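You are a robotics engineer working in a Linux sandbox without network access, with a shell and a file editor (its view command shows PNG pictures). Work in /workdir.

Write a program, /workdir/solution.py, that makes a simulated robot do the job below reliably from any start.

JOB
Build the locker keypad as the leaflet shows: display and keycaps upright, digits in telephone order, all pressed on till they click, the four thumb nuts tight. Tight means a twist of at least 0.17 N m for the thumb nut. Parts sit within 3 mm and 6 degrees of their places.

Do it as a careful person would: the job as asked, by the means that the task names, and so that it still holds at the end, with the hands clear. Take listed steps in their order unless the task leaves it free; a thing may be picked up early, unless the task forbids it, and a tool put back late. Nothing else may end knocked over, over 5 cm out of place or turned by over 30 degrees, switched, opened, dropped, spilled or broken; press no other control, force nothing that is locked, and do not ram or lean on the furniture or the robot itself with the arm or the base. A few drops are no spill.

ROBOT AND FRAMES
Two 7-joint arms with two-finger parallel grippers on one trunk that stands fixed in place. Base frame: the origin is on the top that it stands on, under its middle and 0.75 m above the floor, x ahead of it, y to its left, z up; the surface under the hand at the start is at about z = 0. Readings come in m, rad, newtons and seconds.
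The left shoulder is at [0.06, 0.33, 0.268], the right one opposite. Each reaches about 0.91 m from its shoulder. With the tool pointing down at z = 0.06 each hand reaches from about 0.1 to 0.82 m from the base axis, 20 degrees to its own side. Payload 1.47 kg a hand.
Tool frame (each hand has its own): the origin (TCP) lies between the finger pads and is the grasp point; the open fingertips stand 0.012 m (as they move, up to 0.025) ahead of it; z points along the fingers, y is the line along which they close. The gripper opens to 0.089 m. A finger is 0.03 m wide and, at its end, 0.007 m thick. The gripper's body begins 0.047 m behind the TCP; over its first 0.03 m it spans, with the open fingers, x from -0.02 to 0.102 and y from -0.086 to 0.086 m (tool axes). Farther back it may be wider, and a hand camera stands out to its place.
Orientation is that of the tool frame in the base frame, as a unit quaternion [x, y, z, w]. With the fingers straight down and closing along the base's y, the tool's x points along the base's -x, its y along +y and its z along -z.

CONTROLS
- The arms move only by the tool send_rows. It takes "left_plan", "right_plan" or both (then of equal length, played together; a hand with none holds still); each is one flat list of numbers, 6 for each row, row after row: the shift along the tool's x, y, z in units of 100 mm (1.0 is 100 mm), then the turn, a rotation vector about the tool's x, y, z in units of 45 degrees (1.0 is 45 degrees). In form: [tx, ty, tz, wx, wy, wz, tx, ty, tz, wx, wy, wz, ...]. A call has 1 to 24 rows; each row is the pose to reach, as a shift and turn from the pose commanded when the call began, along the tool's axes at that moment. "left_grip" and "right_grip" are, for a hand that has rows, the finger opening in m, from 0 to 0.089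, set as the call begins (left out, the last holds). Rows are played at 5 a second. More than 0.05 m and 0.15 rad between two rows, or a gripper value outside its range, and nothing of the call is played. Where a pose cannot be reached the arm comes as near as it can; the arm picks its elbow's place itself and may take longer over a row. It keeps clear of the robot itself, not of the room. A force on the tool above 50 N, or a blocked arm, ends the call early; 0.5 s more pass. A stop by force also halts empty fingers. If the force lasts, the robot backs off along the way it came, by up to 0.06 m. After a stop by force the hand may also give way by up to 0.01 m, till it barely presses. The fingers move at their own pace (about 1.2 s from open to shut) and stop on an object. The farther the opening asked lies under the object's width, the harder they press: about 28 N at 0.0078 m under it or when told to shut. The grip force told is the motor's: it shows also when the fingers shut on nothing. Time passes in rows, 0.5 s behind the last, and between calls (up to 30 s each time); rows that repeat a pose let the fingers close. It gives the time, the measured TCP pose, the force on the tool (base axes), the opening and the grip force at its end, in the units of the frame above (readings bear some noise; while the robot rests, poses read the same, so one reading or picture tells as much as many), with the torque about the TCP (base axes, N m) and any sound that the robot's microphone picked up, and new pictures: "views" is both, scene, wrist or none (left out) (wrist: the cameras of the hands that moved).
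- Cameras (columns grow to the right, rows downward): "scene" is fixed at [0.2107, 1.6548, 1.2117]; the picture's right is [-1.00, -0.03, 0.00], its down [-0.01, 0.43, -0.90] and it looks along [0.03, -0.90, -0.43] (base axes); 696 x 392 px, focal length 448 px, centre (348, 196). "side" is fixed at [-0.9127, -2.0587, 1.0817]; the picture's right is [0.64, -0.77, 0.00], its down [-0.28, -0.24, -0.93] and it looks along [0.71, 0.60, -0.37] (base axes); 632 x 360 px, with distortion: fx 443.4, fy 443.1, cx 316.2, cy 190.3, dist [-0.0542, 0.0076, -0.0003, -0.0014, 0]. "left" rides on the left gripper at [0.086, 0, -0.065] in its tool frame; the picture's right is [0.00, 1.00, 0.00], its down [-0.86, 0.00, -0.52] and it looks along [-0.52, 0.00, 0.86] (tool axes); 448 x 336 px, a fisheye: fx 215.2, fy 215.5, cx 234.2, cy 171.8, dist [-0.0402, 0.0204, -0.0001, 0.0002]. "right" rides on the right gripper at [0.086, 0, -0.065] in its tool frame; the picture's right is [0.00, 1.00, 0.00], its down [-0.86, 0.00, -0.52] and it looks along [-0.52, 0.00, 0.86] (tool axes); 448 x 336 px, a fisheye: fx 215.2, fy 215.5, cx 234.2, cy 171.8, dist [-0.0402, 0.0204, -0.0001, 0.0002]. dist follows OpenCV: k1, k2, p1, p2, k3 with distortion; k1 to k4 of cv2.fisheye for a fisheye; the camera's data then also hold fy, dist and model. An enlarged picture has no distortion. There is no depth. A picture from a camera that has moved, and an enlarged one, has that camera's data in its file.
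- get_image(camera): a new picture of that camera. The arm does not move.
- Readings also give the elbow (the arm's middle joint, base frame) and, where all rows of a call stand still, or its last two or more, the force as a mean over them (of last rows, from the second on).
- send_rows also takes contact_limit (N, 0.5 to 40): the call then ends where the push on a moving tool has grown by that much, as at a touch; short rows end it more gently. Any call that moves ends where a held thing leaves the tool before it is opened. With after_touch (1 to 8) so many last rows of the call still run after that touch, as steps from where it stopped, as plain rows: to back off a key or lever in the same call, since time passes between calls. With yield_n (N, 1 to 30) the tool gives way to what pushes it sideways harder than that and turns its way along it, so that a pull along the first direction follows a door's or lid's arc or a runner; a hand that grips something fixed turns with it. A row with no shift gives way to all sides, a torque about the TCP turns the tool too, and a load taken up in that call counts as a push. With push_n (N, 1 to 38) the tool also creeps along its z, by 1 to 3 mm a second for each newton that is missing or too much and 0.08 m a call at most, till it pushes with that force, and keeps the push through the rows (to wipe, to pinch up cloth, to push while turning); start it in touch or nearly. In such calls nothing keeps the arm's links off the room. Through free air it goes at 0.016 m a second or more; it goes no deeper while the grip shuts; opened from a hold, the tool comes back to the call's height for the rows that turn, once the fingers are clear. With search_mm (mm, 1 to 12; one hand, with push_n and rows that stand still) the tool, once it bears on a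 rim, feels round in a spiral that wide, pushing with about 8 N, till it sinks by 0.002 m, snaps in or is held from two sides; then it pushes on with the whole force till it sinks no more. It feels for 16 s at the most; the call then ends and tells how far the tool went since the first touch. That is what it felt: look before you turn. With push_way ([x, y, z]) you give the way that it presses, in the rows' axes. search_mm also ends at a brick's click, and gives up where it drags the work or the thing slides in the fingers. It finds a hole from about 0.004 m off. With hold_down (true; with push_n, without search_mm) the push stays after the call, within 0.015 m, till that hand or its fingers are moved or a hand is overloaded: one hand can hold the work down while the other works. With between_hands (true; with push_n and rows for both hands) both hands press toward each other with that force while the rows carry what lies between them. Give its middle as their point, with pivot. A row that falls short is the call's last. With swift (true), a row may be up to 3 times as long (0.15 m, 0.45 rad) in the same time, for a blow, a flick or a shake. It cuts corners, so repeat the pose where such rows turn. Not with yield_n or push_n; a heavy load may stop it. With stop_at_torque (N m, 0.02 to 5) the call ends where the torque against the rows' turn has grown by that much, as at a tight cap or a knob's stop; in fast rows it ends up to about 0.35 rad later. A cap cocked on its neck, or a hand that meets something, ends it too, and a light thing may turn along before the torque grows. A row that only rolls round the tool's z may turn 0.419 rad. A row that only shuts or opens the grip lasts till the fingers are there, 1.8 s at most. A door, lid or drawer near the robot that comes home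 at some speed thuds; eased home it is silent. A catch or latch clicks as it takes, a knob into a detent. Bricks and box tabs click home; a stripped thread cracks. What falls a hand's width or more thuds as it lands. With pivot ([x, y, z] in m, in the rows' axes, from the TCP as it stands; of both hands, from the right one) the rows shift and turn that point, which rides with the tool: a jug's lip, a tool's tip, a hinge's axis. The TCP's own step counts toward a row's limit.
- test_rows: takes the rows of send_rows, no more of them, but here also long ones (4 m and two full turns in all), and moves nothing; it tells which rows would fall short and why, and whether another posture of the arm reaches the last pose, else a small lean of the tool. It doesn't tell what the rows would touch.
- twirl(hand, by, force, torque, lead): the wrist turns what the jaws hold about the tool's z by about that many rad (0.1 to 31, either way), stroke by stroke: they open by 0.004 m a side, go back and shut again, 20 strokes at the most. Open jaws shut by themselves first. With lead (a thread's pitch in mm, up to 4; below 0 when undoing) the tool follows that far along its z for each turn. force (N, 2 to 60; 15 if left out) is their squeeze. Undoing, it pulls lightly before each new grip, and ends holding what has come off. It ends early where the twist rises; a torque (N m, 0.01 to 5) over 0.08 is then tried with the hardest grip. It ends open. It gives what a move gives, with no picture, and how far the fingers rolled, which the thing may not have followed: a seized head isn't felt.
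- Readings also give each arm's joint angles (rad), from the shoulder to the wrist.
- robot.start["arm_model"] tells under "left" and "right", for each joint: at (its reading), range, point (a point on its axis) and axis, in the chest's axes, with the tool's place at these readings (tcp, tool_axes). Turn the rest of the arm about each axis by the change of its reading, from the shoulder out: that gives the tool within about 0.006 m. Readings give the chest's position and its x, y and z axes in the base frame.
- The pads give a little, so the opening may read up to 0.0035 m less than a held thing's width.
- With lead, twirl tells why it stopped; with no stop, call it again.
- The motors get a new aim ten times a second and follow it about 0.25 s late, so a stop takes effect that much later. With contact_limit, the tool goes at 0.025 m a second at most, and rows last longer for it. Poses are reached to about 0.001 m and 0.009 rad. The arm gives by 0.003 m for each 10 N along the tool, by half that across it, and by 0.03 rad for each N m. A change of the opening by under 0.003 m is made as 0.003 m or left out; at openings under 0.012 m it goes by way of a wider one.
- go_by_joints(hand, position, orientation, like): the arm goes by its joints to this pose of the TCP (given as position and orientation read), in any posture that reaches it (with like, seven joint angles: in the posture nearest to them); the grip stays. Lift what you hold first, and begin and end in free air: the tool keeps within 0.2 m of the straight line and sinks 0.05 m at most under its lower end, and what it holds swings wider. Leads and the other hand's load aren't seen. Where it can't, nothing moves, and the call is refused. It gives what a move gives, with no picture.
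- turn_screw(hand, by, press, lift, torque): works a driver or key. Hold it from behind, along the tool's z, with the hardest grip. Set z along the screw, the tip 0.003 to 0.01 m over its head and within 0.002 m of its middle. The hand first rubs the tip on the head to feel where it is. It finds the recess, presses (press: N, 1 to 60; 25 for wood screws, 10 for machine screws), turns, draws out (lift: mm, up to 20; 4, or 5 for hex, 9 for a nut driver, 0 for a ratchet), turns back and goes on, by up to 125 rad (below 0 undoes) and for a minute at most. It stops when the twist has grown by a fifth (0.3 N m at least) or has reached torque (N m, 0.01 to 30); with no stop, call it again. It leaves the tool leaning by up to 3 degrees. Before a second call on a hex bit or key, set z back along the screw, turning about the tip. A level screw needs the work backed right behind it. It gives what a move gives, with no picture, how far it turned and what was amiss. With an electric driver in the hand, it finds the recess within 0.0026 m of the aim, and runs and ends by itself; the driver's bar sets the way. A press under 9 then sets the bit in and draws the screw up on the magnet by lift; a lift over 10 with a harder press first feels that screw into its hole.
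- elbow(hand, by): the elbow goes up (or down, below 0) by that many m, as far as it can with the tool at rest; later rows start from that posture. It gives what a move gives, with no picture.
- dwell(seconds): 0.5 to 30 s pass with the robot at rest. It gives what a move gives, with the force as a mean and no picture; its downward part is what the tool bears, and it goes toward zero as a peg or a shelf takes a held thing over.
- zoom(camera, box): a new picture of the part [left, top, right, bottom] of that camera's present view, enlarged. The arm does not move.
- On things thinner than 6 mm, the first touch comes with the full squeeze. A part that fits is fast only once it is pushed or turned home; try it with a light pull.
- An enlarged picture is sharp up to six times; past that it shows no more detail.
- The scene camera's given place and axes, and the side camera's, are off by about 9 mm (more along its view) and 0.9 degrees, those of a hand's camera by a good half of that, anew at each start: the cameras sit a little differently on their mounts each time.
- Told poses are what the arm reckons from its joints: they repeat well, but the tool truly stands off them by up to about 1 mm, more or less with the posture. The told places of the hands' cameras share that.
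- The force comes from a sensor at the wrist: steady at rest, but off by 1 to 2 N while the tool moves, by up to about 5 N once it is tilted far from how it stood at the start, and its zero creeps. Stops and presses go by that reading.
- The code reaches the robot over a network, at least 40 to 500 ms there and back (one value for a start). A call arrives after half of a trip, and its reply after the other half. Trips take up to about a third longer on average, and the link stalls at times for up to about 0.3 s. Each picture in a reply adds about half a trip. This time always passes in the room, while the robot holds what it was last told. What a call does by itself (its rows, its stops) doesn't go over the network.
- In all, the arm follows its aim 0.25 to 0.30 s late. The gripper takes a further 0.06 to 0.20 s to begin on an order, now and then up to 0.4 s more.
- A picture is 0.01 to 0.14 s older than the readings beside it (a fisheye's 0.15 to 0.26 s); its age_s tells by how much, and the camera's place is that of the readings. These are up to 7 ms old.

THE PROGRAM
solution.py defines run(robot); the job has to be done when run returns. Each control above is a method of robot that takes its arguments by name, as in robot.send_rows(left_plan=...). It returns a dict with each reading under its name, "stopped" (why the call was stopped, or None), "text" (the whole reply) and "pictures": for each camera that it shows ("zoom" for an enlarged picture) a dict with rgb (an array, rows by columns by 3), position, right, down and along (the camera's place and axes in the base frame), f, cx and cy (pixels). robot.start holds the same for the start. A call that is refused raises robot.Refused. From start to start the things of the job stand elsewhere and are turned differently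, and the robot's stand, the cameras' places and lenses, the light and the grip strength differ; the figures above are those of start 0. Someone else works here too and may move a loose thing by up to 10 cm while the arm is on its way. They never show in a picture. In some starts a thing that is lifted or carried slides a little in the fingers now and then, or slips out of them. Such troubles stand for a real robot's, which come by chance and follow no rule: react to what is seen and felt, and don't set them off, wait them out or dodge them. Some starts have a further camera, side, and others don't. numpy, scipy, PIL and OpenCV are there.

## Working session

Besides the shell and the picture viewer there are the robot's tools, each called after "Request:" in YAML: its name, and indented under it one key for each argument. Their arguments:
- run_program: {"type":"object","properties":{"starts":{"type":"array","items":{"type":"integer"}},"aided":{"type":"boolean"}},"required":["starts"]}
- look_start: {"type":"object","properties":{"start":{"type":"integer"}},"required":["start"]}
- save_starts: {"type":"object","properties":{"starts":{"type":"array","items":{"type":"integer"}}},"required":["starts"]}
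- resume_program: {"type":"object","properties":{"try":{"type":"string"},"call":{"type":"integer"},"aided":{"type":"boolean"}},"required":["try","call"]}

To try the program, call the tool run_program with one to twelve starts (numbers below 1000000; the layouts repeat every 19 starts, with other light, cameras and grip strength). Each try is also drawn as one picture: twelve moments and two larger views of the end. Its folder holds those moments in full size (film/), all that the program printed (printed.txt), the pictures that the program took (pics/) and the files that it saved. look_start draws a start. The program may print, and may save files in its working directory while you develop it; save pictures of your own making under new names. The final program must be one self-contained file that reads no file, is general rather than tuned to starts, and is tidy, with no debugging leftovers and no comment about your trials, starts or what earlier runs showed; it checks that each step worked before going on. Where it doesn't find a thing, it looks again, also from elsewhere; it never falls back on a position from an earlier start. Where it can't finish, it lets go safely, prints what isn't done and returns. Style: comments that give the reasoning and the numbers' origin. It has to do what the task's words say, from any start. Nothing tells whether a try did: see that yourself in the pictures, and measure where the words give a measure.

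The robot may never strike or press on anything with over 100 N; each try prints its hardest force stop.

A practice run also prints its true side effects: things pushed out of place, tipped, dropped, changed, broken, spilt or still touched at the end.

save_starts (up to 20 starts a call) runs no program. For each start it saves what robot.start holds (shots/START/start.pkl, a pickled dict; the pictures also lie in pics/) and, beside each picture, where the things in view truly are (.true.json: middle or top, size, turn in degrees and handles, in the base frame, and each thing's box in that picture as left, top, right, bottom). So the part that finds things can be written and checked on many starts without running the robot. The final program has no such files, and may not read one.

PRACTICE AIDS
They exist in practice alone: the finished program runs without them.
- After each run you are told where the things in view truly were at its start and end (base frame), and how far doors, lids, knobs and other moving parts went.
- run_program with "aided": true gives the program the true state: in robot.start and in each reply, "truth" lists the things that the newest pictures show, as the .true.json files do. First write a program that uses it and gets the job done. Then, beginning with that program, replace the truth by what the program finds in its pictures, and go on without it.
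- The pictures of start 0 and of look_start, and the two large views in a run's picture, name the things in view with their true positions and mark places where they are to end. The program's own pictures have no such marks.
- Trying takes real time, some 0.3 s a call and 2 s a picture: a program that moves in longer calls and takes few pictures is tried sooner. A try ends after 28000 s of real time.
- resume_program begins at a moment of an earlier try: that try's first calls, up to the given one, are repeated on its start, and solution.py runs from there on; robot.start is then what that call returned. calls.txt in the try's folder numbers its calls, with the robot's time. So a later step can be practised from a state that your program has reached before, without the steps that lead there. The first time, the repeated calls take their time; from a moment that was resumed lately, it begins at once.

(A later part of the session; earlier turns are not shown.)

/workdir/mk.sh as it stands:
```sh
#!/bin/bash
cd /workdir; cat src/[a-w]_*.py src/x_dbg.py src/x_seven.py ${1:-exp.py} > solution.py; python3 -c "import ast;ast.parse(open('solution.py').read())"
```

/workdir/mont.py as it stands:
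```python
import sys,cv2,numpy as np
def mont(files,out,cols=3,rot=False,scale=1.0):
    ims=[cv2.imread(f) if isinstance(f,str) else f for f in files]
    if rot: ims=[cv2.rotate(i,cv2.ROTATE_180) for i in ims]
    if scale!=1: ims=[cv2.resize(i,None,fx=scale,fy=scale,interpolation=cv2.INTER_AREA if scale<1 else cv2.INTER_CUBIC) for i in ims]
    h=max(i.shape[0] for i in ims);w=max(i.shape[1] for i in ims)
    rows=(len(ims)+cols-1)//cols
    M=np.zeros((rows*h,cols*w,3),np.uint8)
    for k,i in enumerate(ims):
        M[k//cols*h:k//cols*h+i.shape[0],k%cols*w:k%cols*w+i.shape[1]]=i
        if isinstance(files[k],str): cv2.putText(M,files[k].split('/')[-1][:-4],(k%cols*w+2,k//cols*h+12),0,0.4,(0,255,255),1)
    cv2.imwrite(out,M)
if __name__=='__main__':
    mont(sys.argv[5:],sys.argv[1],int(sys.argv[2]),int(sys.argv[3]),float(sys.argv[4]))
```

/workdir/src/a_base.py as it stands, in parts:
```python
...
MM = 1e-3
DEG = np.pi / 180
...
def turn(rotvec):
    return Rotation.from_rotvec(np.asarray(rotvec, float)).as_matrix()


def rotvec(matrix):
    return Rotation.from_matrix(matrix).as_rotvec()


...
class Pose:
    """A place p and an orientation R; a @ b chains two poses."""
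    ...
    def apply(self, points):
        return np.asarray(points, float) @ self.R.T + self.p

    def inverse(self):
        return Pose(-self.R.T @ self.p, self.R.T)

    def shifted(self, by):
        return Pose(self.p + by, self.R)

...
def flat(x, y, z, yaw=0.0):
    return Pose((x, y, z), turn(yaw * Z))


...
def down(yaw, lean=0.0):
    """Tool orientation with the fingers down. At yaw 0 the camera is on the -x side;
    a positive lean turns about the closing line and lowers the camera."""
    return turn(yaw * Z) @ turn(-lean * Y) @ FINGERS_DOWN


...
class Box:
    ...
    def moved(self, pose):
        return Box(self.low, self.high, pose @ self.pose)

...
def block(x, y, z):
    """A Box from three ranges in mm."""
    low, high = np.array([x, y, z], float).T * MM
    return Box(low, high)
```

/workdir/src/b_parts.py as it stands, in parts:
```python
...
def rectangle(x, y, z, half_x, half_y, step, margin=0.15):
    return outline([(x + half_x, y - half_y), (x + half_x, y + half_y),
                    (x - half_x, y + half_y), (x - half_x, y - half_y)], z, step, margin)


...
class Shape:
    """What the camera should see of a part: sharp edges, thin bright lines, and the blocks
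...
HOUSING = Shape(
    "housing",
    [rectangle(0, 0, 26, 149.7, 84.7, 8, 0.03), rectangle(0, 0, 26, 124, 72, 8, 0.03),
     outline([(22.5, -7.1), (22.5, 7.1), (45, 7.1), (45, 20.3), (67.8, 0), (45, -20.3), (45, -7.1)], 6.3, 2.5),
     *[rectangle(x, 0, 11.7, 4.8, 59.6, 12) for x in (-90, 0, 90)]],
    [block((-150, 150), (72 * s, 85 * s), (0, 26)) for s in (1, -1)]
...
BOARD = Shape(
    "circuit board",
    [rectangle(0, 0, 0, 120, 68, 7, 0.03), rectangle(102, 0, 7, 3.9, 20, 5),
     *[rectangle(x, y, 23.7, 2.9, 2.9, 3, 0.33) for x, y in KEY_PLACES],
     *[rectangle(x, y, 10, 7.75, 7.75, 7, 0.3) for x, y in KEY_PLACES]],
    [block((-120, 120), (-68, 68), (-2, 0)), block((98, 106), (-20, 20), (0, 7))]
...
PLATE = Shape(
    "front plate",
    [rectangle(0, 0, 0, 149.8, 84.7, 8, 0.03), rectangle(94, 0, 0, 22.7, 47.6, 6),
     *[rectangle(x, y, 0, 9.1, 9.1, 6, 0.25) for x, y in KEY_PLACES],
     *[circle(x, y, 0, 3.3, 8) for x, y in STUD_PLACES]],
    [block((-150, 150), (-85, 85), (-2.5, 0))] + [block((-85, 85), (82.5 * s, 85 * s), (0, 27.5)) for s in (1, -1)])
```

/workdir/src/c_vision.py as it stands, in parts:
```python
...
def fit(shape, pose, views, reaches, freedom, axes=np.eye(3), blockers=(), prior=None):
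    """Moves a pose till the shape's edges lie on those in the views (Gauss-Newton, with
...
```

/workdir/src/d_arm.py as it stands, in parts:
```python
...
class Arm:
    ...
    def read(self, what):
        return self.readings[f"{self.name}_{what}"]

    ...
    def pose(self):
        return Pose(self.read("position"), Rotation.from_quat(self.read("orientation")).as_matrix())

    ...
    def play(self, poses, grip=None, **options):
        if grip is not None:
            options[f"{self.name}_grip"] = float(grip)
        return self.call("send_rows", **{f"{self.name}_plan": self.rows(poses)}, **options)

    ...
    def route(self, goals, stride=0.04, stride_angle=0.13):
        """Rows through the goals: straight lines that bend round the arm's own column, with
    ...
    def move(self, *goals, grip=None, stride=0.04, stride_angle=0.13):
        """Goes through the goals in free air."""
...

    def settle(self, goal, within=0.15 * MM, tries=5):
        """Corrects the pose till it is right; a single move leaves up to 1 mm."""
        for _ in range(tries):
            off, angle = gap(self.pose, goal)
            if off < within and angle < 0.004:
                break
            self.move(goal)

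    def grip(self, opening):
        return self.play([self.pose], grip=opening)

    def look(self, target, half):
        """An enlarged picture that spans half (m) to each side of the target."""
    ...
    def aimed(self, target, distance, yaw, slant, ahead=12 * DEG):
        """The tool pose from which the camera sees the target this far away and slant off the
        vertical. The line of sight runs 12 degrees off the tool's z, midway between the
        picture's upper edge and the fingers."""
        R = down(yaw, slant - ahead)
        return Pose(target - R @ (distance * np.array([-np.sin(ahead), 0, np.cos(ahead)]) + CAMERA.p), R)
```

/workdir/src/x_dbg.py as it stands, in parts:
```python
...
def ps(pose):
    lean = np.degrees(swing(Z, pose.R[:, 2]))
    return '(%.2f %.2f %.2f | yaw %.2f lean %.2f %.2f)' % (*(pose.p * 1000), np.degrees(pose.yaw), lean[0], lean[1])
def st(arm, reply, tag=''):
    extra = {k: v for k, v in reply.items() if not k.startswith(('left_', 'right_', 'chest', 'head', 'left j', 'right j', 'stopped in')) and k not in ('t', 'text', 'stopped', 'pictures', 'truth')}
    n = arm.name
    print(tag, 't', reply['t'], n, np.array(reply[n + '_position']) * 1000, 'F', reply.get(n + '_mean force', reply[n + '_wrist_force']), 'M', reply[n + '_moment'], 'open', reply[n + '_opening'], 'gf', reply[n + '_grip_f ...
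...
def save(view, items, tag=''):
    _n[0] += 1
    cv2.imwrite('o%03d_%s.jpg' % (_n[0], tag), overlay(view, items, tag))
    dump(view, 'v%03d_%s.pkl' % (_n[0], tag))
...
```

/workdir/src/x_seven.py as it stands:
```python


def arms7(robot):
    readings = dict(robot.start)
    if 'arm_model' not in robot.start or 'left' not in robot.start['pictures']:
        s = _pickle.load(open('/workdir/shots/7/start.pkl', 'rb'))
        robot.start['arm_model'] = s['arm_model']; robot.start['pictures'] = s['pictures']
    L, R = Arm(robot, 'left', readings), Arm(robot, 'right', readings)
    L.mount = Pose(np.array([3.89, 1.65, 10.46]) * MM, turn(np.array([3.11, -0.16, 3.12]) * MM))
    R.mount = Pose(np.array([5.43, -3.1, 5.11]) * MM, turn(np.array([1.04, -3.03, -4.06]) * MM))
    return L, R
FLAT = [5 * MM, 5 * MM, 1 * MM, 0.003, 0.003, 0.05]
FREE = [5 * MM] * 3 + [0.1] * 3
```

```bash
cd /workdir && python3 - <<'EOF'
import re
s=open('src/d_arm.py').read()
old=s[s.index("    def settle("):s.index("    def grip(")]
new='''    def settle(self, goal):
        """Goes to the goal as exactly as can be. The motors' aim lies on a grid of 1 mm and half
        a degree, so only corrections by whole steps of it have a sure effect."""
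        self.move(goal)
        for _ in range(3):
            here = self.pose
            shift = np.round((goal.p - here.p) / MM * 0.9) * MM
            twist = np.round(rotvec(goal.R @ here.R.T) / (0.5 * DEG) * 0.75) * 0.5 * DEG
            if not shift[:2].any() and not twist.any():
                break
            self.play([Pose(here.p + shift, turn(twist) @ here.R)])

'''
open('src/d_arm.py','w').write(s.replace(old,new))
EOF
cat > exp.py <<'EOF'

DISP = Shape('display', [rectangle(0, 0, 0, 20, 45, 4, 0.05)], [block((-20, 20), (-45, 45), (-18, 0))])
def run(robot):
    L, R = arms7(robot)
    R.move(Pose((0.3, -0.45, 0.3), down(-60 * DEG)))
    d = flat(0.404, 0.376, 0.030, 170 * DEG)
    L.move(L.aimed(d.p, 0.2, 80 * DEG, 10 * DEG), grip=0.06)
    v = L.look(d.p, 0.06)
    d, s = fit(DISP, d, [v], (12, 8, 4, 2), FLAT); print(ps(d), s); save(v, [(DISP, d)], 'disp')
    g = Pose(d.p + (0.0237 - 0.009) * Z, down(d.yaw - 90 * DEG))
    L.settle(g.shifted(0.02 * Z))
    st(L, L.play(L.route([L.pose.shifted(-0.02 * Z)], 0.004), contact_limit=5), 'down')
    st(L, L.grip(0.025), 'grip')
    held = L.pose.inverse() @ d
    L.move(L.pose.shifted(0.07 * Z), stride=0.02)
    board = flat(0.3615, -0.021, 0.026)
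    seat = board @ Pose((0.094, 0, 0.018))
    L.move(seat.shifted(0.04 * Z) @ held.inverse()); st(L, L.play([L.pose] * 3), 'over')
    L.move(seat.shifted(0.015 * Z) @ held.inverse())
    v = L.look(L.pose.apply([0.03, 0, 0.025]), 0.1)
    d, s = fit(DISP, L.pose @ held, [v], (8, 4, 2, 1.5), [3 * MM, 3 * MM, 1 * MM, .02, .02, .02]); print('in hand', ps(L.pose @ held), ps(d), s)
    held = L.pose.inverse() @ d
    board, s = fit(BOARD, board, [v], (6, 4, 2, 1.5), FLAT, blockers=[x.moved(d) for x in DISP.solids]); print(ps(board), s)
    save(v, [(BOARD, board), (DISP, d)], 'over')
    seat = board @ Pose((0.094, 0, 0.018))
    L.settle(seat.shifted(0.011 * Z) @ held.inverse()); print('rel', ps(seat.inverse() @ L.pose @ held))
    st(L, L.play(L.route([L.pose.shifted(-0.014 * Z)], 0.001), contact_limit=4), 'down'); print('rel', ps(seat.inverse() @ L.pose @ held))
    for f in (5, 10, 15, 20, 25):
        r = L.play([L.pose] * 8, push_n=f); st(L, r, 'push %d' % f); print('rel', ps(seat.inverse() @ L.pose @ held))
    print(r['text'])
    v = L.look(L.pose.apply([0.03, 0, 0.025]), 0.1); save(v, [], 'pushed')
    st(L, L.grip(0.048), 'open')
    L.move(L.pose.shifted(0.06 * Z))
    v = L.look(seat.p, 0.07); save(v, [(DISP, seat)], 'after')
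EOF
./mk.sh
```

```text
(no output)
```

Request:
resume_program:
  try: "009_start7"
  call: 39

```text
start 7: the program crashed; ended at 97 s after 25 calls; force stops 0; side effects: none; picture: runs/013_start7/film.png
truly, at the start (base frame, m): grey keypad housing middle [0.37, -0.02, 0.032], turned -90.0 degrees; green circuit board middle [0.36, -0.21, 0.025], turned -90.0 degrees; front plate middle [0.37, 0.215, 0.035], turned -90.0 degrees; display middle [0.404, 0.376, 0.021], turned 80.0 degrees; thumb nut middle [0.301, 0.403, 0.02], turned -160.0 degrees; thumb nut middle [0.322, 0.349, 0.02], turned 109.0 degrees; thumb nut middle [0.162, 0.221, 0.008], turned -110.0 degrees; thumb nut middle [0.175, 0.354, 0.008], turned -17.0 degrees; one keycap middle [0.489, -0.361, 0.02], turned -79.0 degrees; two keycap middle [0.179, -0.377, 0.008], turned 95.0 degrees; three keycap middle [0.422, -0.489, 0.008], turned 154.0 degrees; four keycap middle [0.207, -0.44, 0.02], turned -169.0 degrees; five keycap middle [0.414, -0.325, 0.02], turned -113.0 degrees; six keycap middle [0.307, -0.335, 0.02], turned 162.0 degrees; seven keycap middle [0.207, -0.32, 0.02], turned -127.0 degrees; eight keycap middle [0.566, -0.325, 0.02], turned -151.0 degrees
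truly, at the end (base frame, m): grey keypad housing middle [0.37, -0.02, 0.032], turned -90.0 degrees; green circuit board middle [0.363, -0.019, 0.037], turned -90.0 degrees; front plate middle [0.37, 0.215, 0.035], turned -90.0 degrees; display middle [0.457, -0.019, 0.035], turned -90.0 degrees; thumb nut middle [0.301, 0.403, 0.02], turned -160.0 degrees; thumb nut middle [0.322, 0.349, 0.02], turned 109.0 degrees; thumb nut middle [0.162, 0.221, 0.008], turned -110.0 degrees; thumb nut middle [0.175, 0.354, 0.008], turned -17.0 degrees; one keycap middle [0.489, -0.361, 0.02], turned -79.0 degrees; two keycap middle [0.179, -0.377, 0.008], turned 95.0 degrees; three keycap middle [0.422, -0.489, 0.008], turned 154.0 degrees; four keycap middle [0.207, -0.44, 0.02], turned -169.0 degrees; five keycap middle [0.414, -0.325, 0.02], turned -113.0 degrees; six keycap middle [0.307, -0.335, 0.02], turned 162.0 degrees; seven keycap middle [0.207, -0.32, 0.02], turned -127.0 degrees; eight keycap middle [0.566, -0.325, 0.02], turned -151.0 degrees
.0, 0.05, 0.0] open 0.04 gf 27.6 STOP stopped in row 11 (left hand): the force on the tool changed by as much as was asked; the  
rel (-0.27 -1.32 4.52 | yaw -0.02 lean 0.08 0.23)
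push 5 t 83.3 left [457.3 -18.3  62.8] F [-1.01, -1.83, 3.94] M [0.1, 0.08, 0.01] open 0.04 gf 27.7  
rel (-0.05 -1.40 4.42 | yaw -0.02 lean 0.16 0.15)
push 10 t 85.6 left [457.5 -18.6  62.6] F [-3.06, -0.32, 8.99] M [0.21, 0.1, -0.02] open 0.04 gf 28.4  
rel (0.17 -1.68 4.21 | yaw -0.10 lean 0.25 0.07)
push 15 t 87.9 left [457.5 -19.   62.3] F [-5.65, 1.73, 14.37] M [0.21, 0.19, -0.03] open 0.04 gf 27.6  
rel (0.14 -2.10 3.91 | yaw -0.19 lean 0.16 0.15)
push 20 t 90.2 left [457.  -19.2  61.3] F [-7.14, 2.49, 18.85] M [0.25, 0.24, -0.03] open 0.04 gf 28.0  {'heard': 'snap'}
rel (-0.34 -2.27 2.91 | yaw -0.19 lean 0.25 0.07)
push 25 t 92.6 left [457.1 -19.3  61.2] F [-10.0, 4.85, 24.18] M [0.18, 0.26, -0.04] open 0.04 gf 27.9  
rel (-0.26 -2.39 2.81 | yaw -0.19 lean 0.16 0.15)
t: 92.6
left_position: [0.4571, -0.0193, 0.0612]
left_orientation: [0.707, 0.707, -0.004, 0.002]
left_wrist_force: [-10.3, 5.3, 25.0]
left_mean force: [-10.0, 4.85, 24.18]
left_moment: [0.18, 0.26, -0.04]
left_opening: 0.04
left_grip_force: 27.9
left_joint angles: [0.7, 0.421, 0.019, 2.0, 0.002, 0.717, 2.286]
left_elbow: [0.1881, 0.2209, 0.5141]
right_position: [0.3006, -0.4496, 0.2996]
right_orientation: [0.5, 0.866, -0.001, -0.002]
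right_wrist_force: [-0.2, 0.3, 0.1]
right_mean force: [-0.16, 0.16, -0.04]
right_moment: [-0.04, -0.04, -0.01]
right_opening: 0.0297
right_grip_force: 0.0
right_joint angles: [0.862, -1.211, -0.716, 2.379, -0.681, 1.81, -1.716]
right_elbow: [-0.0829, -0.55, 0.408]
left joints allow a turn about the tool's z of: [5.934, -1.396]
chest position: [-0.0001, 0.0001, 0.268]
chest axes: [[1.0, 0.0, 0.0004], [0.0, 1.0, 0.0], [-0.0004, 0.0, 1.0]]
head pan, tilt: [-0.155, 1.058]
open t 95.3 left [456.8 -18.8  61.2] F [0.11, 0.11, 0.57] M [0.0, 0.03, 0.01] open 0.0481 gf 0.1  
Traceback (most recent call last):
  File "solution.py", line 538, in run
    L.move(L.pose.shifted(0.06 * Z))
    ~~~~~~^^^^^^^^^^^^^^^^^^^^^^^^^^
  File "solution.py", line 426, in move
    raise Trouble(f"the {self.name} arm fell short of its aim")
<run_path>.Trouble: the left arm fell short of its aim
```

```bash
cd /workdir && cat runs/013_start7/printed.txt | cut -c1-250; python3 mont.py v/a.png 2 0 0.8 runs/013_start7/o*.jpg
```

```text
(403.65 376.33 28.78 | yaw 169.82 lean -0.01 0.00) 0.84375
down t 64.7 left [402.5 376.5  43.4] F [0.2, 0.0, 0.3] M [-0.01, 0.03, 0.01] open 0.06 gf 0.1  
grip t 66.2 left [402.4 376.5  43.5] F [0.23, 0.07, 0.53] M [-0.04, 0.0, 0.0] open 0.04 gf 27.6  
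over t 75.8 left [457.5 -20.9  99.5] F [0.21, 0.09, -0.14] M [-0.01, 0.02, 0.0] open 0.04 gf 28.1  
in hand (454.92 -21.04 58.49 | yaw 0.21 lean 0.09 0.09) (454.05 -23.72 58.52 | yaw 0.17 lean 0.53 0.09) 0.7407407407407407
(361.17 -20.05 25.76 | yaw 0.20 lean -0.03 0.02) 0.9233128834355828
rel (-0.27 -0.53 11.62 | yaw -0.02 lean 0.08 0.23)
down t 81.0 left [457.1 -18.2  62.9] F [0.0, -1.3, 1.2] M [0.0, 0.05, 0.0] open 0.04 gf 27.6 STOP stopped in row 11 (left hand): the force on the tool changed by as much as was asked; the  
rel (-0.27 -1.32 4.52 | yaw -0.02 lean 0.08 0.23)
push 5 t 83.3 left [457.3 -18.3  62.8] F [-1.01, -1.83, 3.94] M [0.1, 0.08, 0.01] open 0.04 gf 27.7  
rel (-0.05 -1.40 4.42 | yaw -0.02 lean 0.16 0.15)
push 10 t 85.6 left [457.5 -18.6  62.6] F [-3.06, -0.32, 8.99] M [0.21, 0.1, -0.02] open 0.04 gf 28.4  
rel (0.17 -1.68 4.21 | yaw -0.10 lean 0.25 0.07)
push 15 t 87.9 left [457.5 -19.   62.3] F [-5.65, 1.73, 14.37] M [0.21, 0.19, -0.03] open 0.04 gf 27.6  
rel (0.14 -2.10 3.91 | yaw -0.19 lean 0.16 0.15)
push 20 t 90.2 left [457.  -19.2  61.3] F [-7.14, 2.49, 18.85] M [0.25, 0.24, -0.03] open 0.04 gf 28.0  {'heard': 'snap'}
rel (-0.34 -2.27 2.91 | yaw -0.19 lean 0.25 0.07)
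push 25 t 92.6 left [457.1 -19.3  61.2] F [-10.0, 4.85, 24.18] M [0.18, 0.26, -0.04] open 0.04 gf 27.9  
rel (-0.26 -2.39 2.81 | yaw -0.19 lean 0.16 0.15)
t: 92.6
left_position: [0.4571, -0.0193, 0.0612]
left_orientation: [0.707, 0.707, -0.004, 0.002]
left_wrist_force: [-10.3, 5.3, 25.0]
left_mean force: [-10.0, 4.85, 24.18]
left_moment: [0.18, 0.26, -0.04]
left_opening: 0.04
left_grip_force: 27.9
left_joint angles: [0.7, 0.421, 0.019, 2.0, 0.002, 0.717, 2.286]
left_elbow: [0.1881, 0.2209, 0.5141]
right_position: [0.3006, -0.4496, 0.2996]
right_orientation: [0.5, 0.866, -0.001, -0.002]
right_wrist_force: [-0.2, 0.3, 0.1]
right_mean force: [-0.16, 0.16, -0.04]
right_moment: [-0.04, -0.04, -0.01]
right_opening: 0.0297
right_grip_force: 0.0
right_joint angles: [0.862, -1.211, -0.716, 2.379, -0.681, 1.81, -1.716]
right_elbow: [-0.0829, -0.55, 0.408]
left joints allow a turn about the tool's z of: [5.934, -1.396]
chest position: [-0.0001, 0.0001, 0.268]
chest axes: [[1.0, 0.0, 0.0004], [0.0, 1.0, 0.0], [-0.0004, 0.0, 1.0]]
head pan, tilt: [-0.155, 1.058]
open t 95.3 left [456.8 -18.8  61.2] F [0.11, 0.11, 0.57] M [0.0, 0.03, 0.01] open 0.0481 gf 0.1  
Traceback (most recent call last):
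  File "solution.py", line 538, in run
    L.move(L.pose.shifted(0.06 * Z))
    ~~~~~~^^^^^^^^^^^^^^^^^^^^^^^^^^
  File "solution.py", line 426, in move
    raise Trouble(f"the {self.name} arm fell short of its aim")
<run_path>.Trouble: the left arm fell short of its aim
```

View /workdir/v/a.png

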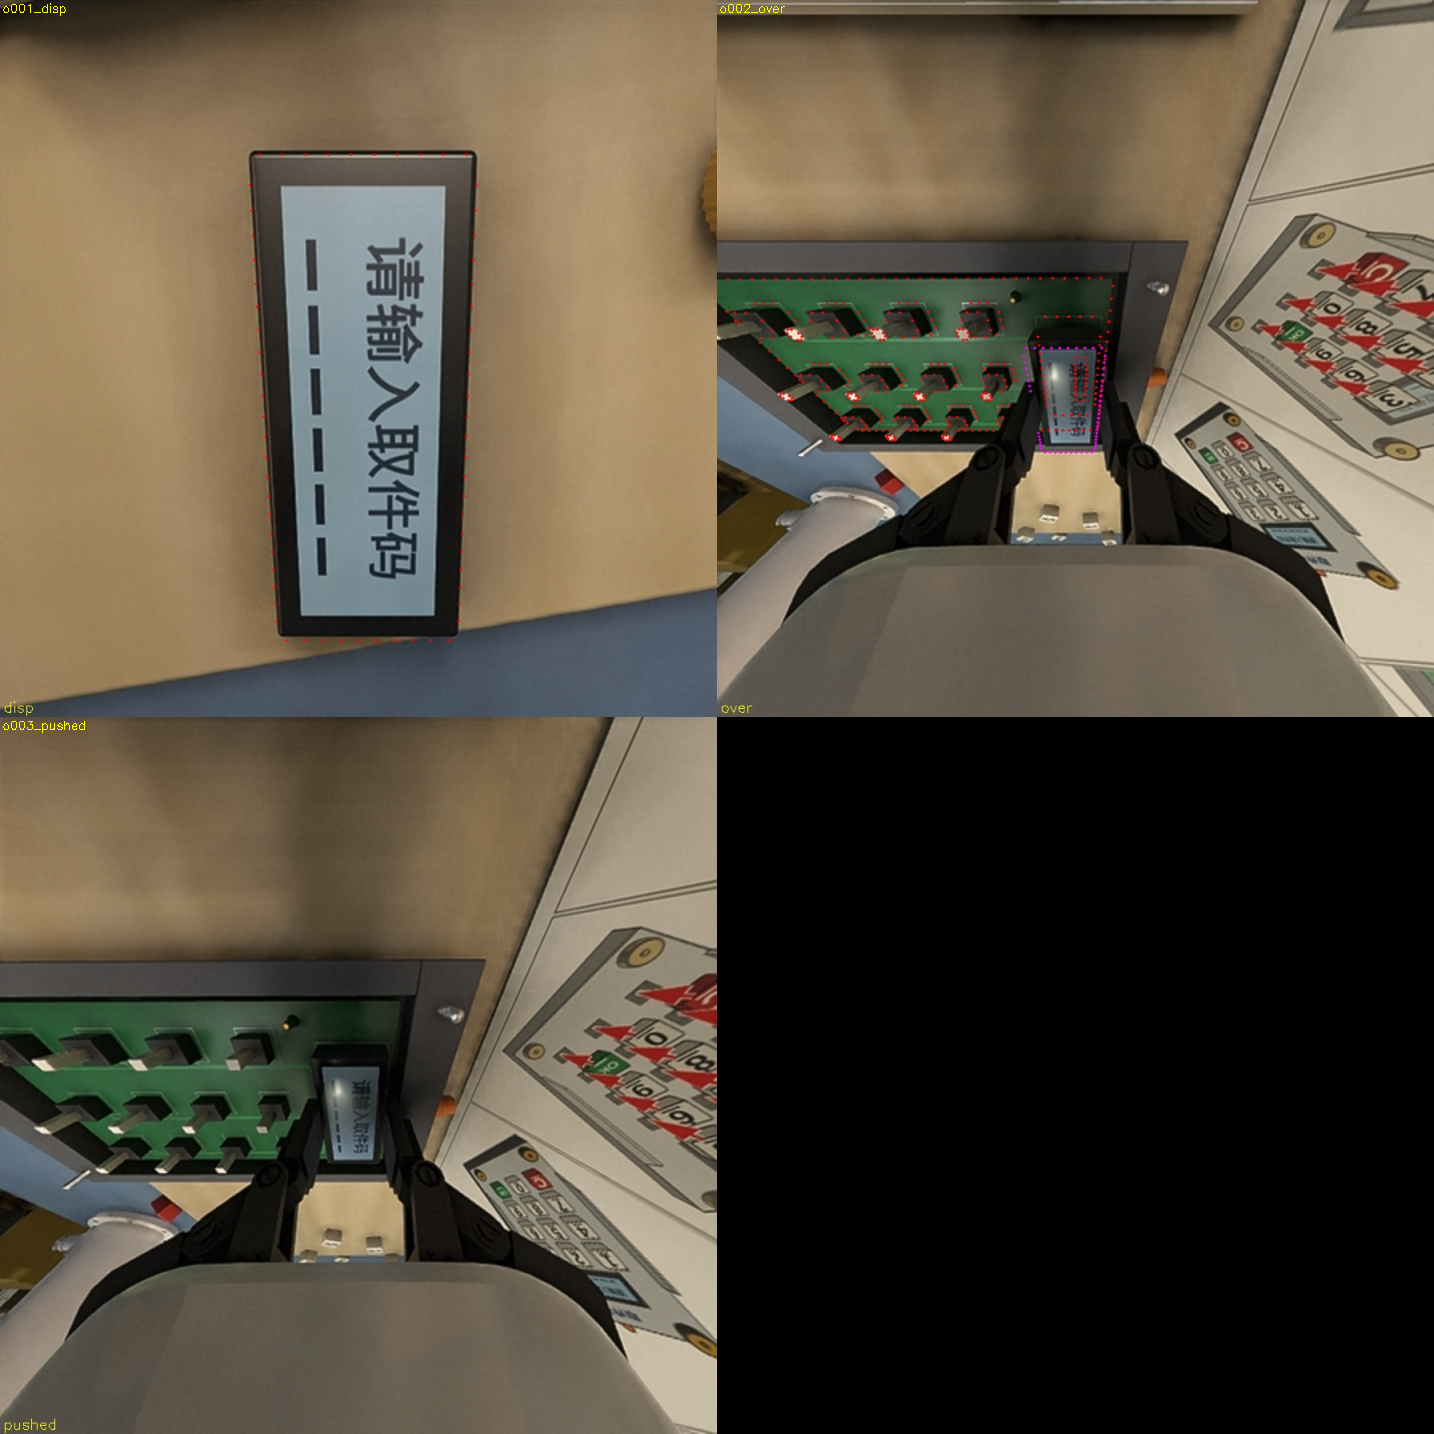

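```bash
cd /workdir && tail -8 runs/013_start7/calls.txt; cat > exp.py <<'EOF'

def run(robot):
    L, R = arms7(robot)
    print(L.pose.p * 1000)
    for k in range(3):
        r = L.play(L.route([L.pose.shifted(0.02 * Z)])); st(L, r, 'up')
        if k == 0: print(r['text'])
EOF
./mk.sh
```

```text
57 83.3 s send_rows
58 85.6 s send_rows
59 87.9 s send_rows
60 90.2 s send_rows
61 92.6 s send_rows
62 92.7 s zoom
63 95.3 s send_rows
64 96.6 s send_rows
```

Request:
resume_program:
  try: "013_start7"
  call: 63

```text
start 7: the program ran to its end; ended at 97 s after 3 calls; force stops 0; side effects: none; picture: runs/014_start7/film.png
truly, at the start (base frame, m): grey keypad housing middle [0.37, -0.02, 0.032], turned -90.0 degrees; green circuit board middle [0.36, -0.21, 0.025], turned -90.0 degrees; front plate middle [0.37, 0.215, 0.035], turned -90.0 degrees; display middle [0.404, 0.376, 0.021], turned 80.0 degrees; thumb nut middle [0.301, 0.403, 0.02], turned -160.0 degrees; thumb nut middle [0.322, 0.349, 0.02], turned 109.0 degrees; thumb nut middle [0.162, 0.221, 0.008], turned -110.0 degrees; thumb nut middle [0.175, 0.354, 0.008], turned -17.0 degrees; one keycap middle [0.489, -0.361, 0.02], turned -79.0 degrees; two keycap middle [0.179, -0.377, 0.008], turned 95.0 degrees; three keycap middle [0.422, -0.489, 0.008], turned 154.0 degrees; four keycap middle [0.207, -0.44, 0.02], turned -169.0 degrees; five keycap middle [0.414, -0.325, 0.02], turned -113.0 degrees; six keycap middle [0.307, -0.335, 0.02], turned 162.0 degrees; seven keycap middle [0.207, -0.32, 0.02], turned -127.0 degrees; eight keycap middle [0.566, -0.325, 0.02], turned -151.0 degrees
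truly, at the end (base frame, m): grey keypad housing middle [0.37, -0.02, 0.032], turned -90.0 degrees; green circuit board middle [0.363, -0.019, 0.037], turned -90.0 degrees; front plate middle [0.37, 0.215, 0.035], turned -90.0 degrees; display middle [0.457, -0.019, 0.035], turned -90.0 degrees; thumb nut middle [0.301, 0.403, 0.02], turned -160.0 degrees; thumb nut middle [0.322, 0.349, 0.02], turned 109.0 degrees; thumb nut middle [0.162, 0.221, 0.008], turned -110.0 degrees; thumb nut middle [0.175, 0.354, 0.008], turned -17.0 degrees; one keycap middle [0.489, -0.361, 0.02], turned -79.0 degrees; two keycap middle [0.179, -0.377, 0.008], turned 95.0 degrees; three keycap middle [0.422, -0.489, 0.008], turned 154.0 degrees; four keycap middle [0.207, -0.44, 0.02], turned -169.0 degrees; five keycap middle [0.414, -0.325, 0.02], turned -113.0 degrees; six keycap middle [0.307, -0.335, 0.02], turned 162.0 degrees; seven keycap middle [0.207, -0.32, 0.02], turned -127.0 degrees; eight keycap middle [0.566, -0.325, 0.02], turned -151.0 degrees
[456.9 -19.   62.7]
up t 94.8 left [457.4 -17.1  70.4] F [0.4, 0.0, 0.5] M [0.0, 0.06, 0.0] open 0.0481 gf 0.1  
t: 94.8
left_position: [0.4574, -0.0171, 0.0704]
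left_orientation: [0.706, 0.708, -0.003, 0.002]
left_wrist_force: [0.4, 0.0, 0.5]
left_moment: [0.0, 0.06, 0.0]
left_opening: 0.0481
left_grip_force: 0.1
left_joint angles: [0.702, 0.401, 0.016, 2.0, 0.0, 0.738, 2.288]
left_elbow: [0.184, 0.2238, 0.5168]
right_position: [0.3006, -0.4496, 0.2996]
right_orientation: [0.5, 0.866, -0.001, -0.002]
right_wrist_force: [-0.3, 0.3, 0.1]
right_moment: [-0.05, -0.04, -0.01]
right_opening: 0.0297
right_grip_force: 0.0
right_joint angles: [0.862, -1.211, -0.716, 2.379, -0.681, 1.81, -1.716]
right_elbow: [-0.083, -0.5499, 0.4081]
left joints allow a turn about the tool's z of: [5.934, -1.396]
chest position: [-0.0, 0.0001, 0.268]
chest axes: [[1.0, 0.0, 0.0], [0.0, 1.0, 0.0], [0.0, 0.0, 1.0]]
head pan, tilt: [-0.155, 1.058]
up t 95.7 left [457.2 -17.3  89.9] F [0.5, 0.0, 0.1] M [0.01, 0.07, 0.01] open 0.0481 gf 0.1  
up t 96.6 left [457.  -16.8 109.8] F [0.3, 0.1, 0.2] M [-0.01, 0.05, 0.0] open 0.0481 gf 0.0
```

```bash
cd /workdir && cat > exp.py <<'EOF'

def run(robot):
    L, R = arms7(robot)
    L.move(L.pose.shifted(0.06 * Z))
    plate = flat(0.37, 0.215, 0.0225)
    L.move(L.aimed(plate.p, 0.3, 10 * DEG, 10 * DEG), grip=0.025)
    v = L.look(plate.p, 0.18)
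    plate, s = fit(PLATE, plate, [v], (6, 4, 2, 1.5), FLAT); print(ps(plate), s); save(v, [(PLATE, plate)], 'plate')
    g = Pose(plate.apply([0, 0.08375, 0.0248 + 0.003]), down(plate.yaw))
    L.move(g.shifted(0.06 * Z)); L.settle(g.shifted(0.035 * Z))
    st(L, L.play(L.route([L.pose.shifted(-0.035 * Z)], 0.004), contact_limit=5), 'down')
    st(L, L.play([L.pose] * 6, grip=0.0), 'grip')
    held = L.pose.inverse() @ plate
    for dz in (0.005, 0.01, 0.02, 0.02):
        st(L, L.play(L.route([L.pose.shifted(dz * Z)], 0.003) + [L.pose.shifted(dz * Z)] * 3), 'up')
        v = L.look(L.pose.apply([0.0, -0.04, 0.025]), 0.18)
        p, s = fit(PLATE, L.pose @ held, [v], (10, 8, 6, 4, 2, 1.5), FREE); print(ps(L.pose @ held), ps(p), s); save(v, [(PLATE, p)], 'up')
        held = L.pose.inverse() @ p
    st(L, robot.dwell(seconds=10), 'dwell')
    v = L.look(L.pose.apply([0.0, -0.04, 0.025]), 0.18)
    p, s = fit(PLATE, L.pose @ held, [v], (10, 8, 6, 4, 2, 1.5), FREE); print(ps(L.pose @ held), ps(p), s); save(v, [(PLATE, p)], 'up')
EOF
./mk.sh
```

```text
(no output)
```

Request:
resume_program:
  try: "014_start7"
  call: 66

```text
start 7: the program ran to its end; ended at 137 s after 18 calls; force stops 0; side effects: keypad plate is still touched; picture: runs/015_start7/film.png
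truly, at the start (base frame, m): grey keypad housing middle [0.37, -0.02, 0.032], turned -90.0 degrees; green circuit board middle [0.36, -0.21, 0.025], turned -90.0 degrees; front plate middle [0.37, 0.215, 0.035], turned -90.0 degrees; display middle [0.404, 0.376, 0.021], turned 80.0 degrees; thumb nut middle [0.301, 0.403, 0.02], turned -160.0 degrees; thumb nut middle [0.322, 0.349, 0.02], turned 109.0 degrees; thumb nut middle [0.162, 0.221, 0.008], turned -110.0 degrees; thumb nut middle [0.175, 0.354, 0.008], turned -17.0 degrees; one keycap middle [0.489, -0.361, 0.02], turned -79.0 degrees; two keycap middle [0.179, -0.377, 0.008], turned 95.0 degrees; three keycap middle [0.422, -0.489, 0.008], turned 154.0 degrees; four keycap middle [0.207, -0.44, 0.02], turned -169.0 degrees; five keycap middle [0.414, -0.325, 0.02], turned -113.0 degrees; six keycap middle [0.307, -0.335, 0.02], turned 162.0 degrees; seven keycap middle [0.207, -0.32, 0.02], turned -127.0 degrees; eight keycap middle [0.566, -0.325, 0.02], turned -151.0 degrees
truly, at the end (base frame, m): grey keypad housing middle [0.37, -0.02, 0.032], turned -90.0 degrees; green circuit board middle [0.363, -0.019, 0.037], turned -90.0 degrees; front plate middle [0.37, 0.215, 0.088], turned -90.0 degrees; display middle [0.457, -0.019, 0.035], turned -90.0 degrees; thumb nut middle [0.301, 0.403, 0.02], turned -160.0 degrees; thumb nut middle [0.322, 0.349, 0.02], turned 109.0 degrees; thumb nut middle [0.162, 0.221, 0.008], turned -110.0 degrees; thumb nut middle [0.175, 0.354, 0.008], turned -17.0 degrees; one keycap middle [0.489, -0.361, 0.02], turned -79.0 degrees; two keycap middle [0.179, -0.377, 0.008], turned 95.0 degrees; three keycap middle [0.422, -0.489, 0.008], turned 154.0 degrees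; four keycap middle [0.207, -0.44, 0.02], turned -169.0 degrees; five keycap middle [0.414, -0.325, 0.02], turned -113.0 degrees; six keycap middle [0.307, -0.335, 0.02], turned 162.0 degrees; seven keycap middle [0.207, -0.32, 0.02], turned -127.0 degrees; eight keycap middle [0.566, -0.325, 0.02], turned -151.0 degrees
(369.71 214.69 22.27 | yaw 0.08 lean -0.02 0.01) 1.0
down t 112.2 left [369.5 298.7  49.9] F [0.3, 0.3, 0.3] M [-0.03, 0.05, 0.01] open 0.0248 gf 0.1  
grip t 114.8 left [370.7 298.5  50.1] F [0.46, 0.15, 0.72] M [-0.03, -0.22, -0.04] open 0.0028 gf 25.6  
up t 116.5 left [370.  298.5  53.8] F [0.3, 0.31, -3.4] M [0.28, 0.01, 0.0] open 0.0032 gf 25.2  
(369.01 215.03 24.96 | yaw 0.08 lean 0.67 0.01) (368.98 215.27 24.35 | yaw -0.01 lean 1.13 0.11) 0.9405940594059405
up t 119.0 left [370.2 298.7  65.1] F [0.18, 0.18, -3.68] M [0.32, -0.04, 0.01] open 0.0032 gf 25.7  
(369.06 215.24 36.32 | yaw -0.02 lean 0.68 0.34) (368.91 215.09 35.78 | yaw 0.02 lean 0.95 0.21) 0.9481132075471698
up t 122.1 left [369.7 298.8  84.6] F [0.12, 0.21, -3.69] M [0.3, -0.02, 0.0] open 0.0032 gf 25.4  
(368.41 215.19 55.28 | yaw 0.02 lean 0.95 0.21) (368.53 214.89 55.68 | yaw 0.05 lean 0.89 0.20) 0.941747572815534
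up t 125.1 left [370.4 298.3 104.9] F [0.23, 0.25, -3.67] M [0.32, 0.03, 0.0] open 0.0032 gf 25.6  
(369.23 214.39 75.98 | yaw 0.05 lean 0.89 0.20) (369.02 214.92 75.88 | yaw 0.03 lean 0.92 0.20) 0.9752475247524752
dwell t 136.3 left [370.4 298.3 104.9] F [0.29, 0.19, -3.68] M [0.33, 0.03, 0.01] open 0.0032 gf 25.4  
(369.02 214.92 75.88 | yaw 0.03 lean 0.92 0.20) (369.03 214.82 75.88 | yaw 0.03 lean 0.92 0.19) 0.9655172413793104
```

```bash
cd /workdir && python3 mont.py v/a.png 3 0 0.6 runs/015_start7/o*.jpg
```

```text
(no output)
```

View /workdir/v/a.png

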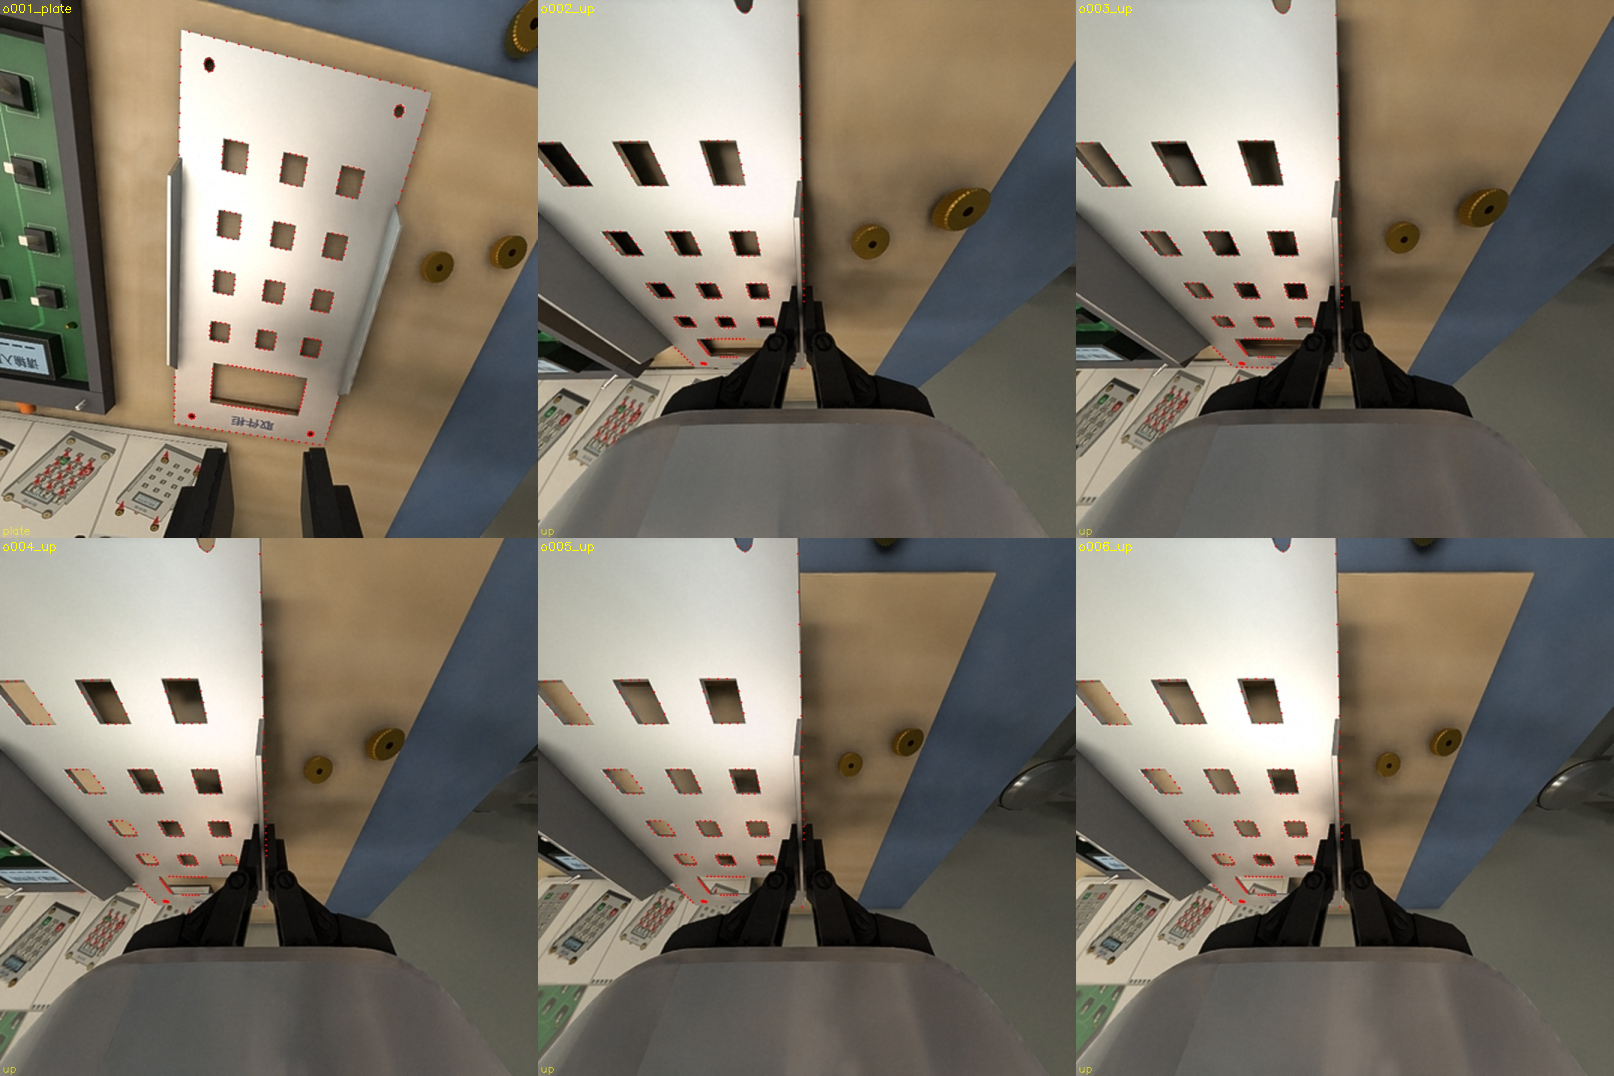

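```bash
cd /workdir && tail -2 runs/015_start7/calls.txt; cat > exp.py <<'EOF'

def run(robot):
    L, R = arms7(robot)
    plate = Pose((0.36903, 0.21482, 0.07588), turn(np.array([0.92, 0.19, 0.03]) * DEG))
    held = L.pose.inverse() @ plate
    housing = flat(0.362, -0.0205, 0.012)
    seat = housing @ Pose((0, 0, 0.0285))
    L.move(seat.shifted(0.035 * Z + 0.1 * Y) @ held.inverse(), stride=0.02)
    v1 = L.look(housing.apply([-0.03, -0.03, 0.02]), 0.25)
    L.move(seat.shifted(0.03 * Z - 0.05 * Y) @ held.inverse(), stride=0.02)
    v = L.look(L.pose.apply([0.04, 0.0, 0.025]), 0.25)
    p, s = fit(PLATE, L.pose @ held, [v], (6, 4, 2, 1.5), FREE); print(ps(L.pose @ held), ps(p), s)
    held = L.pose.inverse() @ p
    for vv in (v1, v):
        pp = vv.tool @ held
        h, s = fit(HOUSING, housing, [vv], (4, 3, 2, 1.5), FLAT, blockers=[x.moved(pp) for x in PLATE.solids] + [x.moved(housing @ Pose((0, 0, .014))) for x in BOARD.solids]); print(ps(h), s)
        b, s = fit(BOARD, housing @ Pose((0, 0, .014)), [vv], (4, 3, 2, 1.5), FLAT, blockers=[x.moved(pp) for x in PLATE.solids] + [x.moved(housing) for x in HOUSING.solids]); print('  b', ps(b), s)
        save(vv, [(HOUSING, h), (PLATE, pp)], 'over')
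    seat = h @ Pose((0, 0, 0.0285))
    for off in ((0, 0, 0), (1, 0, 0), (2, 0, 0), (3, 0, 0), (-2, 0, 0), (0, 1, 0), (0, 2, 0), (0, -2, 0), (0, 0, 1), (0, 0, -0.5)):
        aim = seat @ flat(off[0] * MM, off[1] * MM, 0, off[2] * DEG)
        L.settle(aim.shifted(0.02 * Z) @ held.inverse()); print(off, 'rel', ps(seat.inverse() @ L.pose @ held))
        st(L, L.play(L.route([L.pose.shifted(-0.022 * Z)], 0.001), contact_limit=3), '   down'); print('   rel', ps(seat.inverse() @ L.pose @ held))
        if off == (0, 0, 0): save(L.look(L.pose.apply([0.12, 0, 0.025]), 0.04), [], 'down')
        L.play(L.route([L.pose.shifted(0.02 * Z)], 0.004)[:24])
EOF
./mk.sh
```

```text
83 136.3 s dwell
84 136.5 s zoom
```

Request:
resume_program:
  try: "015_start7"
  call: 84

```text
start 7: the program ran to its end; ended at 213 s after 44 calls; force stops 0; side effects: keypad plate is still touched; picture: runs/016_start7/film.png
truly, at the start (base frame, m): grey keypad housing middle [0.37, -0.02, 0.032], turned -90.0 degrees; green circuit board middle [0.36, -0.21, 0.025], turned -90.0 degrees; front plate middle [0.37, 0.215, 0.035], turned -90.0 degrees; display middle [0.404, 0.376, 0.021], turned 80.0 degrees; thumb nut middle [0.301, 0.403, 0.02], turned -160.0 degrees; thumb nut middle [0.322, 0.349, 0.02], turned 109.0 degrees; thumb nut middle [0.162, 0.221, 0.008], turned -110.0 degrees; thumb nut middle [0.175, 0.354, 0.008], turned -17.0 degrees; one keycap middle [0.489, -0.361, 0.02], turned -79.0 degrees; two keycap middle [0.179, -0.377, 0.008], turned 95.0 degrees; three keycap middle [0.422, -0.489, 0.008], turned 154.0 degrees; four keycap middle [0.207, -0.44, 0.02], turned -169.0 degrees; five keycap middle [0.414, -0.325, 0.02], turned -113.0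 degrees; six keycap middle [0.307, -0.335, 0.02], turned 162.0 degrees; seven keycap middle [0.207, -0.32, 0.02], turned -127.0 degrees; eight keycap middle [0.566, -0.325, 0.02], turned -151.0 degrees
truly, at the end (base frame, m): grey keypad housing middle [0.37, -0.02, 0.032], turned -90.0 degrees; green circuit board middle [0.363, -0.019, 0.037], turned -90.0 degrees; front plate middle [0.363, -0.02, 0.087], turned -90.0 degrees; display middle [0.457, -0.019, 0.035], turned -90.0 degrees; thumb nut middle [0.301, 0.403, 0.02], turned -160.0 degrees; thumb nut middle [0.322, 0.349, 0.02], turned 109.0 degrees; thumb nut middle [0.162, 0.221, 0.008], turned -110.0 degrees; thumb nut middle [0.175, 0.354, 0.008], turned -17.0 degrees; one keycap middle [0.489, -0.361, 0.02], turned -79.0 degrees; two keycap middle [0.179, -0.377, 0.008], turned 95.0 degrees; three keycap middle [0.422, -0.489, 0.008], turned 154.0 degrees; four keycap middle [0.207, -0.44, 0.02], turned -169.0 degrees; five keycap middle [0.414, -0.325, 0.02], turned -113.0 degrees; six keycap middle [0.307, -0.335, 0.02], turned 162.0 degrees; seven keycap middle [0.207, -0.32, 0.02], turned -127.0 degrees; eight keycap middle [0.566, -0.325, 0.02], turned -151.0 degrees
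l (1.96 1.15 18.71 | yaw -0.05 lean 0.20 0.11)
   down t 161.9 left [365.5  64.5  82. ] F [0.2, 0.1, -3.0] M [0.21, -0.07, -0.02] open 0.0032 gf 25.5 STOP stopped in row 9 (left hand): the force on the tool changed by as much as was asked; the c 
   rel (2.31 0.84 14.25 | yaw -0.05 lean -0.03 -0.00)
(3, 0, 0) rel (2.26 0.85 18.81 | yaw -0.05 lean 0.20 0.11)
   down t 169.9 left [366.   63.9  82. ] F [0.4, 0.3, -2.5] M [0.13, 0.13, -0.03] open 0.0032 gf 25.8 STOP stopped in row 8 (left hand): the force on the tool changed by as much as was asked; the c 
   rel (2.81 0.24 14.25 | yaw -0.05 lean -0.03 -0.00)
(-2, 0, 0) rel (-1.83 -0.11 19.71 | yaw -0.04 lean -0.14 -0.11)
   down t 177.6 left [361.8  63.9  75.1] F [1.6, 0.3, -3.8] M [0.34, 0.07, 0.03] open 0.0032 gf 25.7 STOP stopped in row 16 (left hand): the force on the tool changed by as much as was asked; the  
   rel (-1.17 0.19 7.51 | yaw 0.07 lean -0.14 -0.11)
(0, 1, 0) rel (0.14 1.04 19.95 | yaw 0.07 lean -0.03 -0.11)
   down t 186.4 left [363.3  65.   67.9] F [0.4, -1.5, -2.1] M [0.24, 0.36, -0.01] open 0.0032 gf 25.1 STOP stopped in row 22 (left hand): the force on the tool changed by as much as was asked; the  
   rel (0.33 1.28 0.31 | yaw 0.07 lean -0.14 -0.11)
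(0, 2, 0) rel (-0.06 1.54 20.45 | yaw 0.07 lean -0.03 -0.11)
   down t 195.0 left [362.3  65.1  69.6] F [0.4, -2.0, -4.3] M [0.32, 0.05, 0.04] open 0.0032 gf 25.2 STOP stopped in row 21 (left hand): the force on the tool changed by as much as was asked; the  
   rel (-0.66 1.44 1.85 | yaw 0.07 lean -0.03 -0.11)
(0, -2, 0) rel (-0.13 -2.16 19.85 | yaw -0.04 lean -0.03 -0.11)
   down t 200.3 left [363.8  62.8  81.4] F [0.2, 0.9, -3.2] M [0.27, -0.03, 0.04] open 0.0032 gf 25.5 STOP stopped in row 9 (left hand): the force on the tool changed by as much as was asked; the c 
   rel (0.83 -0.86 13.65 | yaw 0.07 lean -0.03 -0.11)
(0, 0, 1) rel (-0.22 0.39 19.18 | yaw 0.99 lean 0.09 -0.11)
   down t 205.8 left [361.6  64.5  82. ] F [1.1, 0.4, -2.3] M [0.21, 0.31, -0.02] open 0.0032 gf 25.7 STOP stopped in row 10 (left hand): the force on the tool changed by as much as was asked; the  
   rel (-0.02 0.84 14.25 | yaw 0.99 lean -0.03 -0.11)
(0, 0, -0.5) rel (0.78 -0.15 20.31 | yaw -0.27 lean 0.20 -0.00)
   down t 211.0 left [363.9  64.2  81.5] F [-0.8, -0.3, -3.3] M [0.31, 0.06, 0.01] open 0.0032 gf 25.3 STOP stopped in row 9 (left hand): the force on the tool changed by as much as was asked; the c 
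   rel (0.21 0.66 13.41 | yaw -0.39 lean 0.20 -0.00)
```

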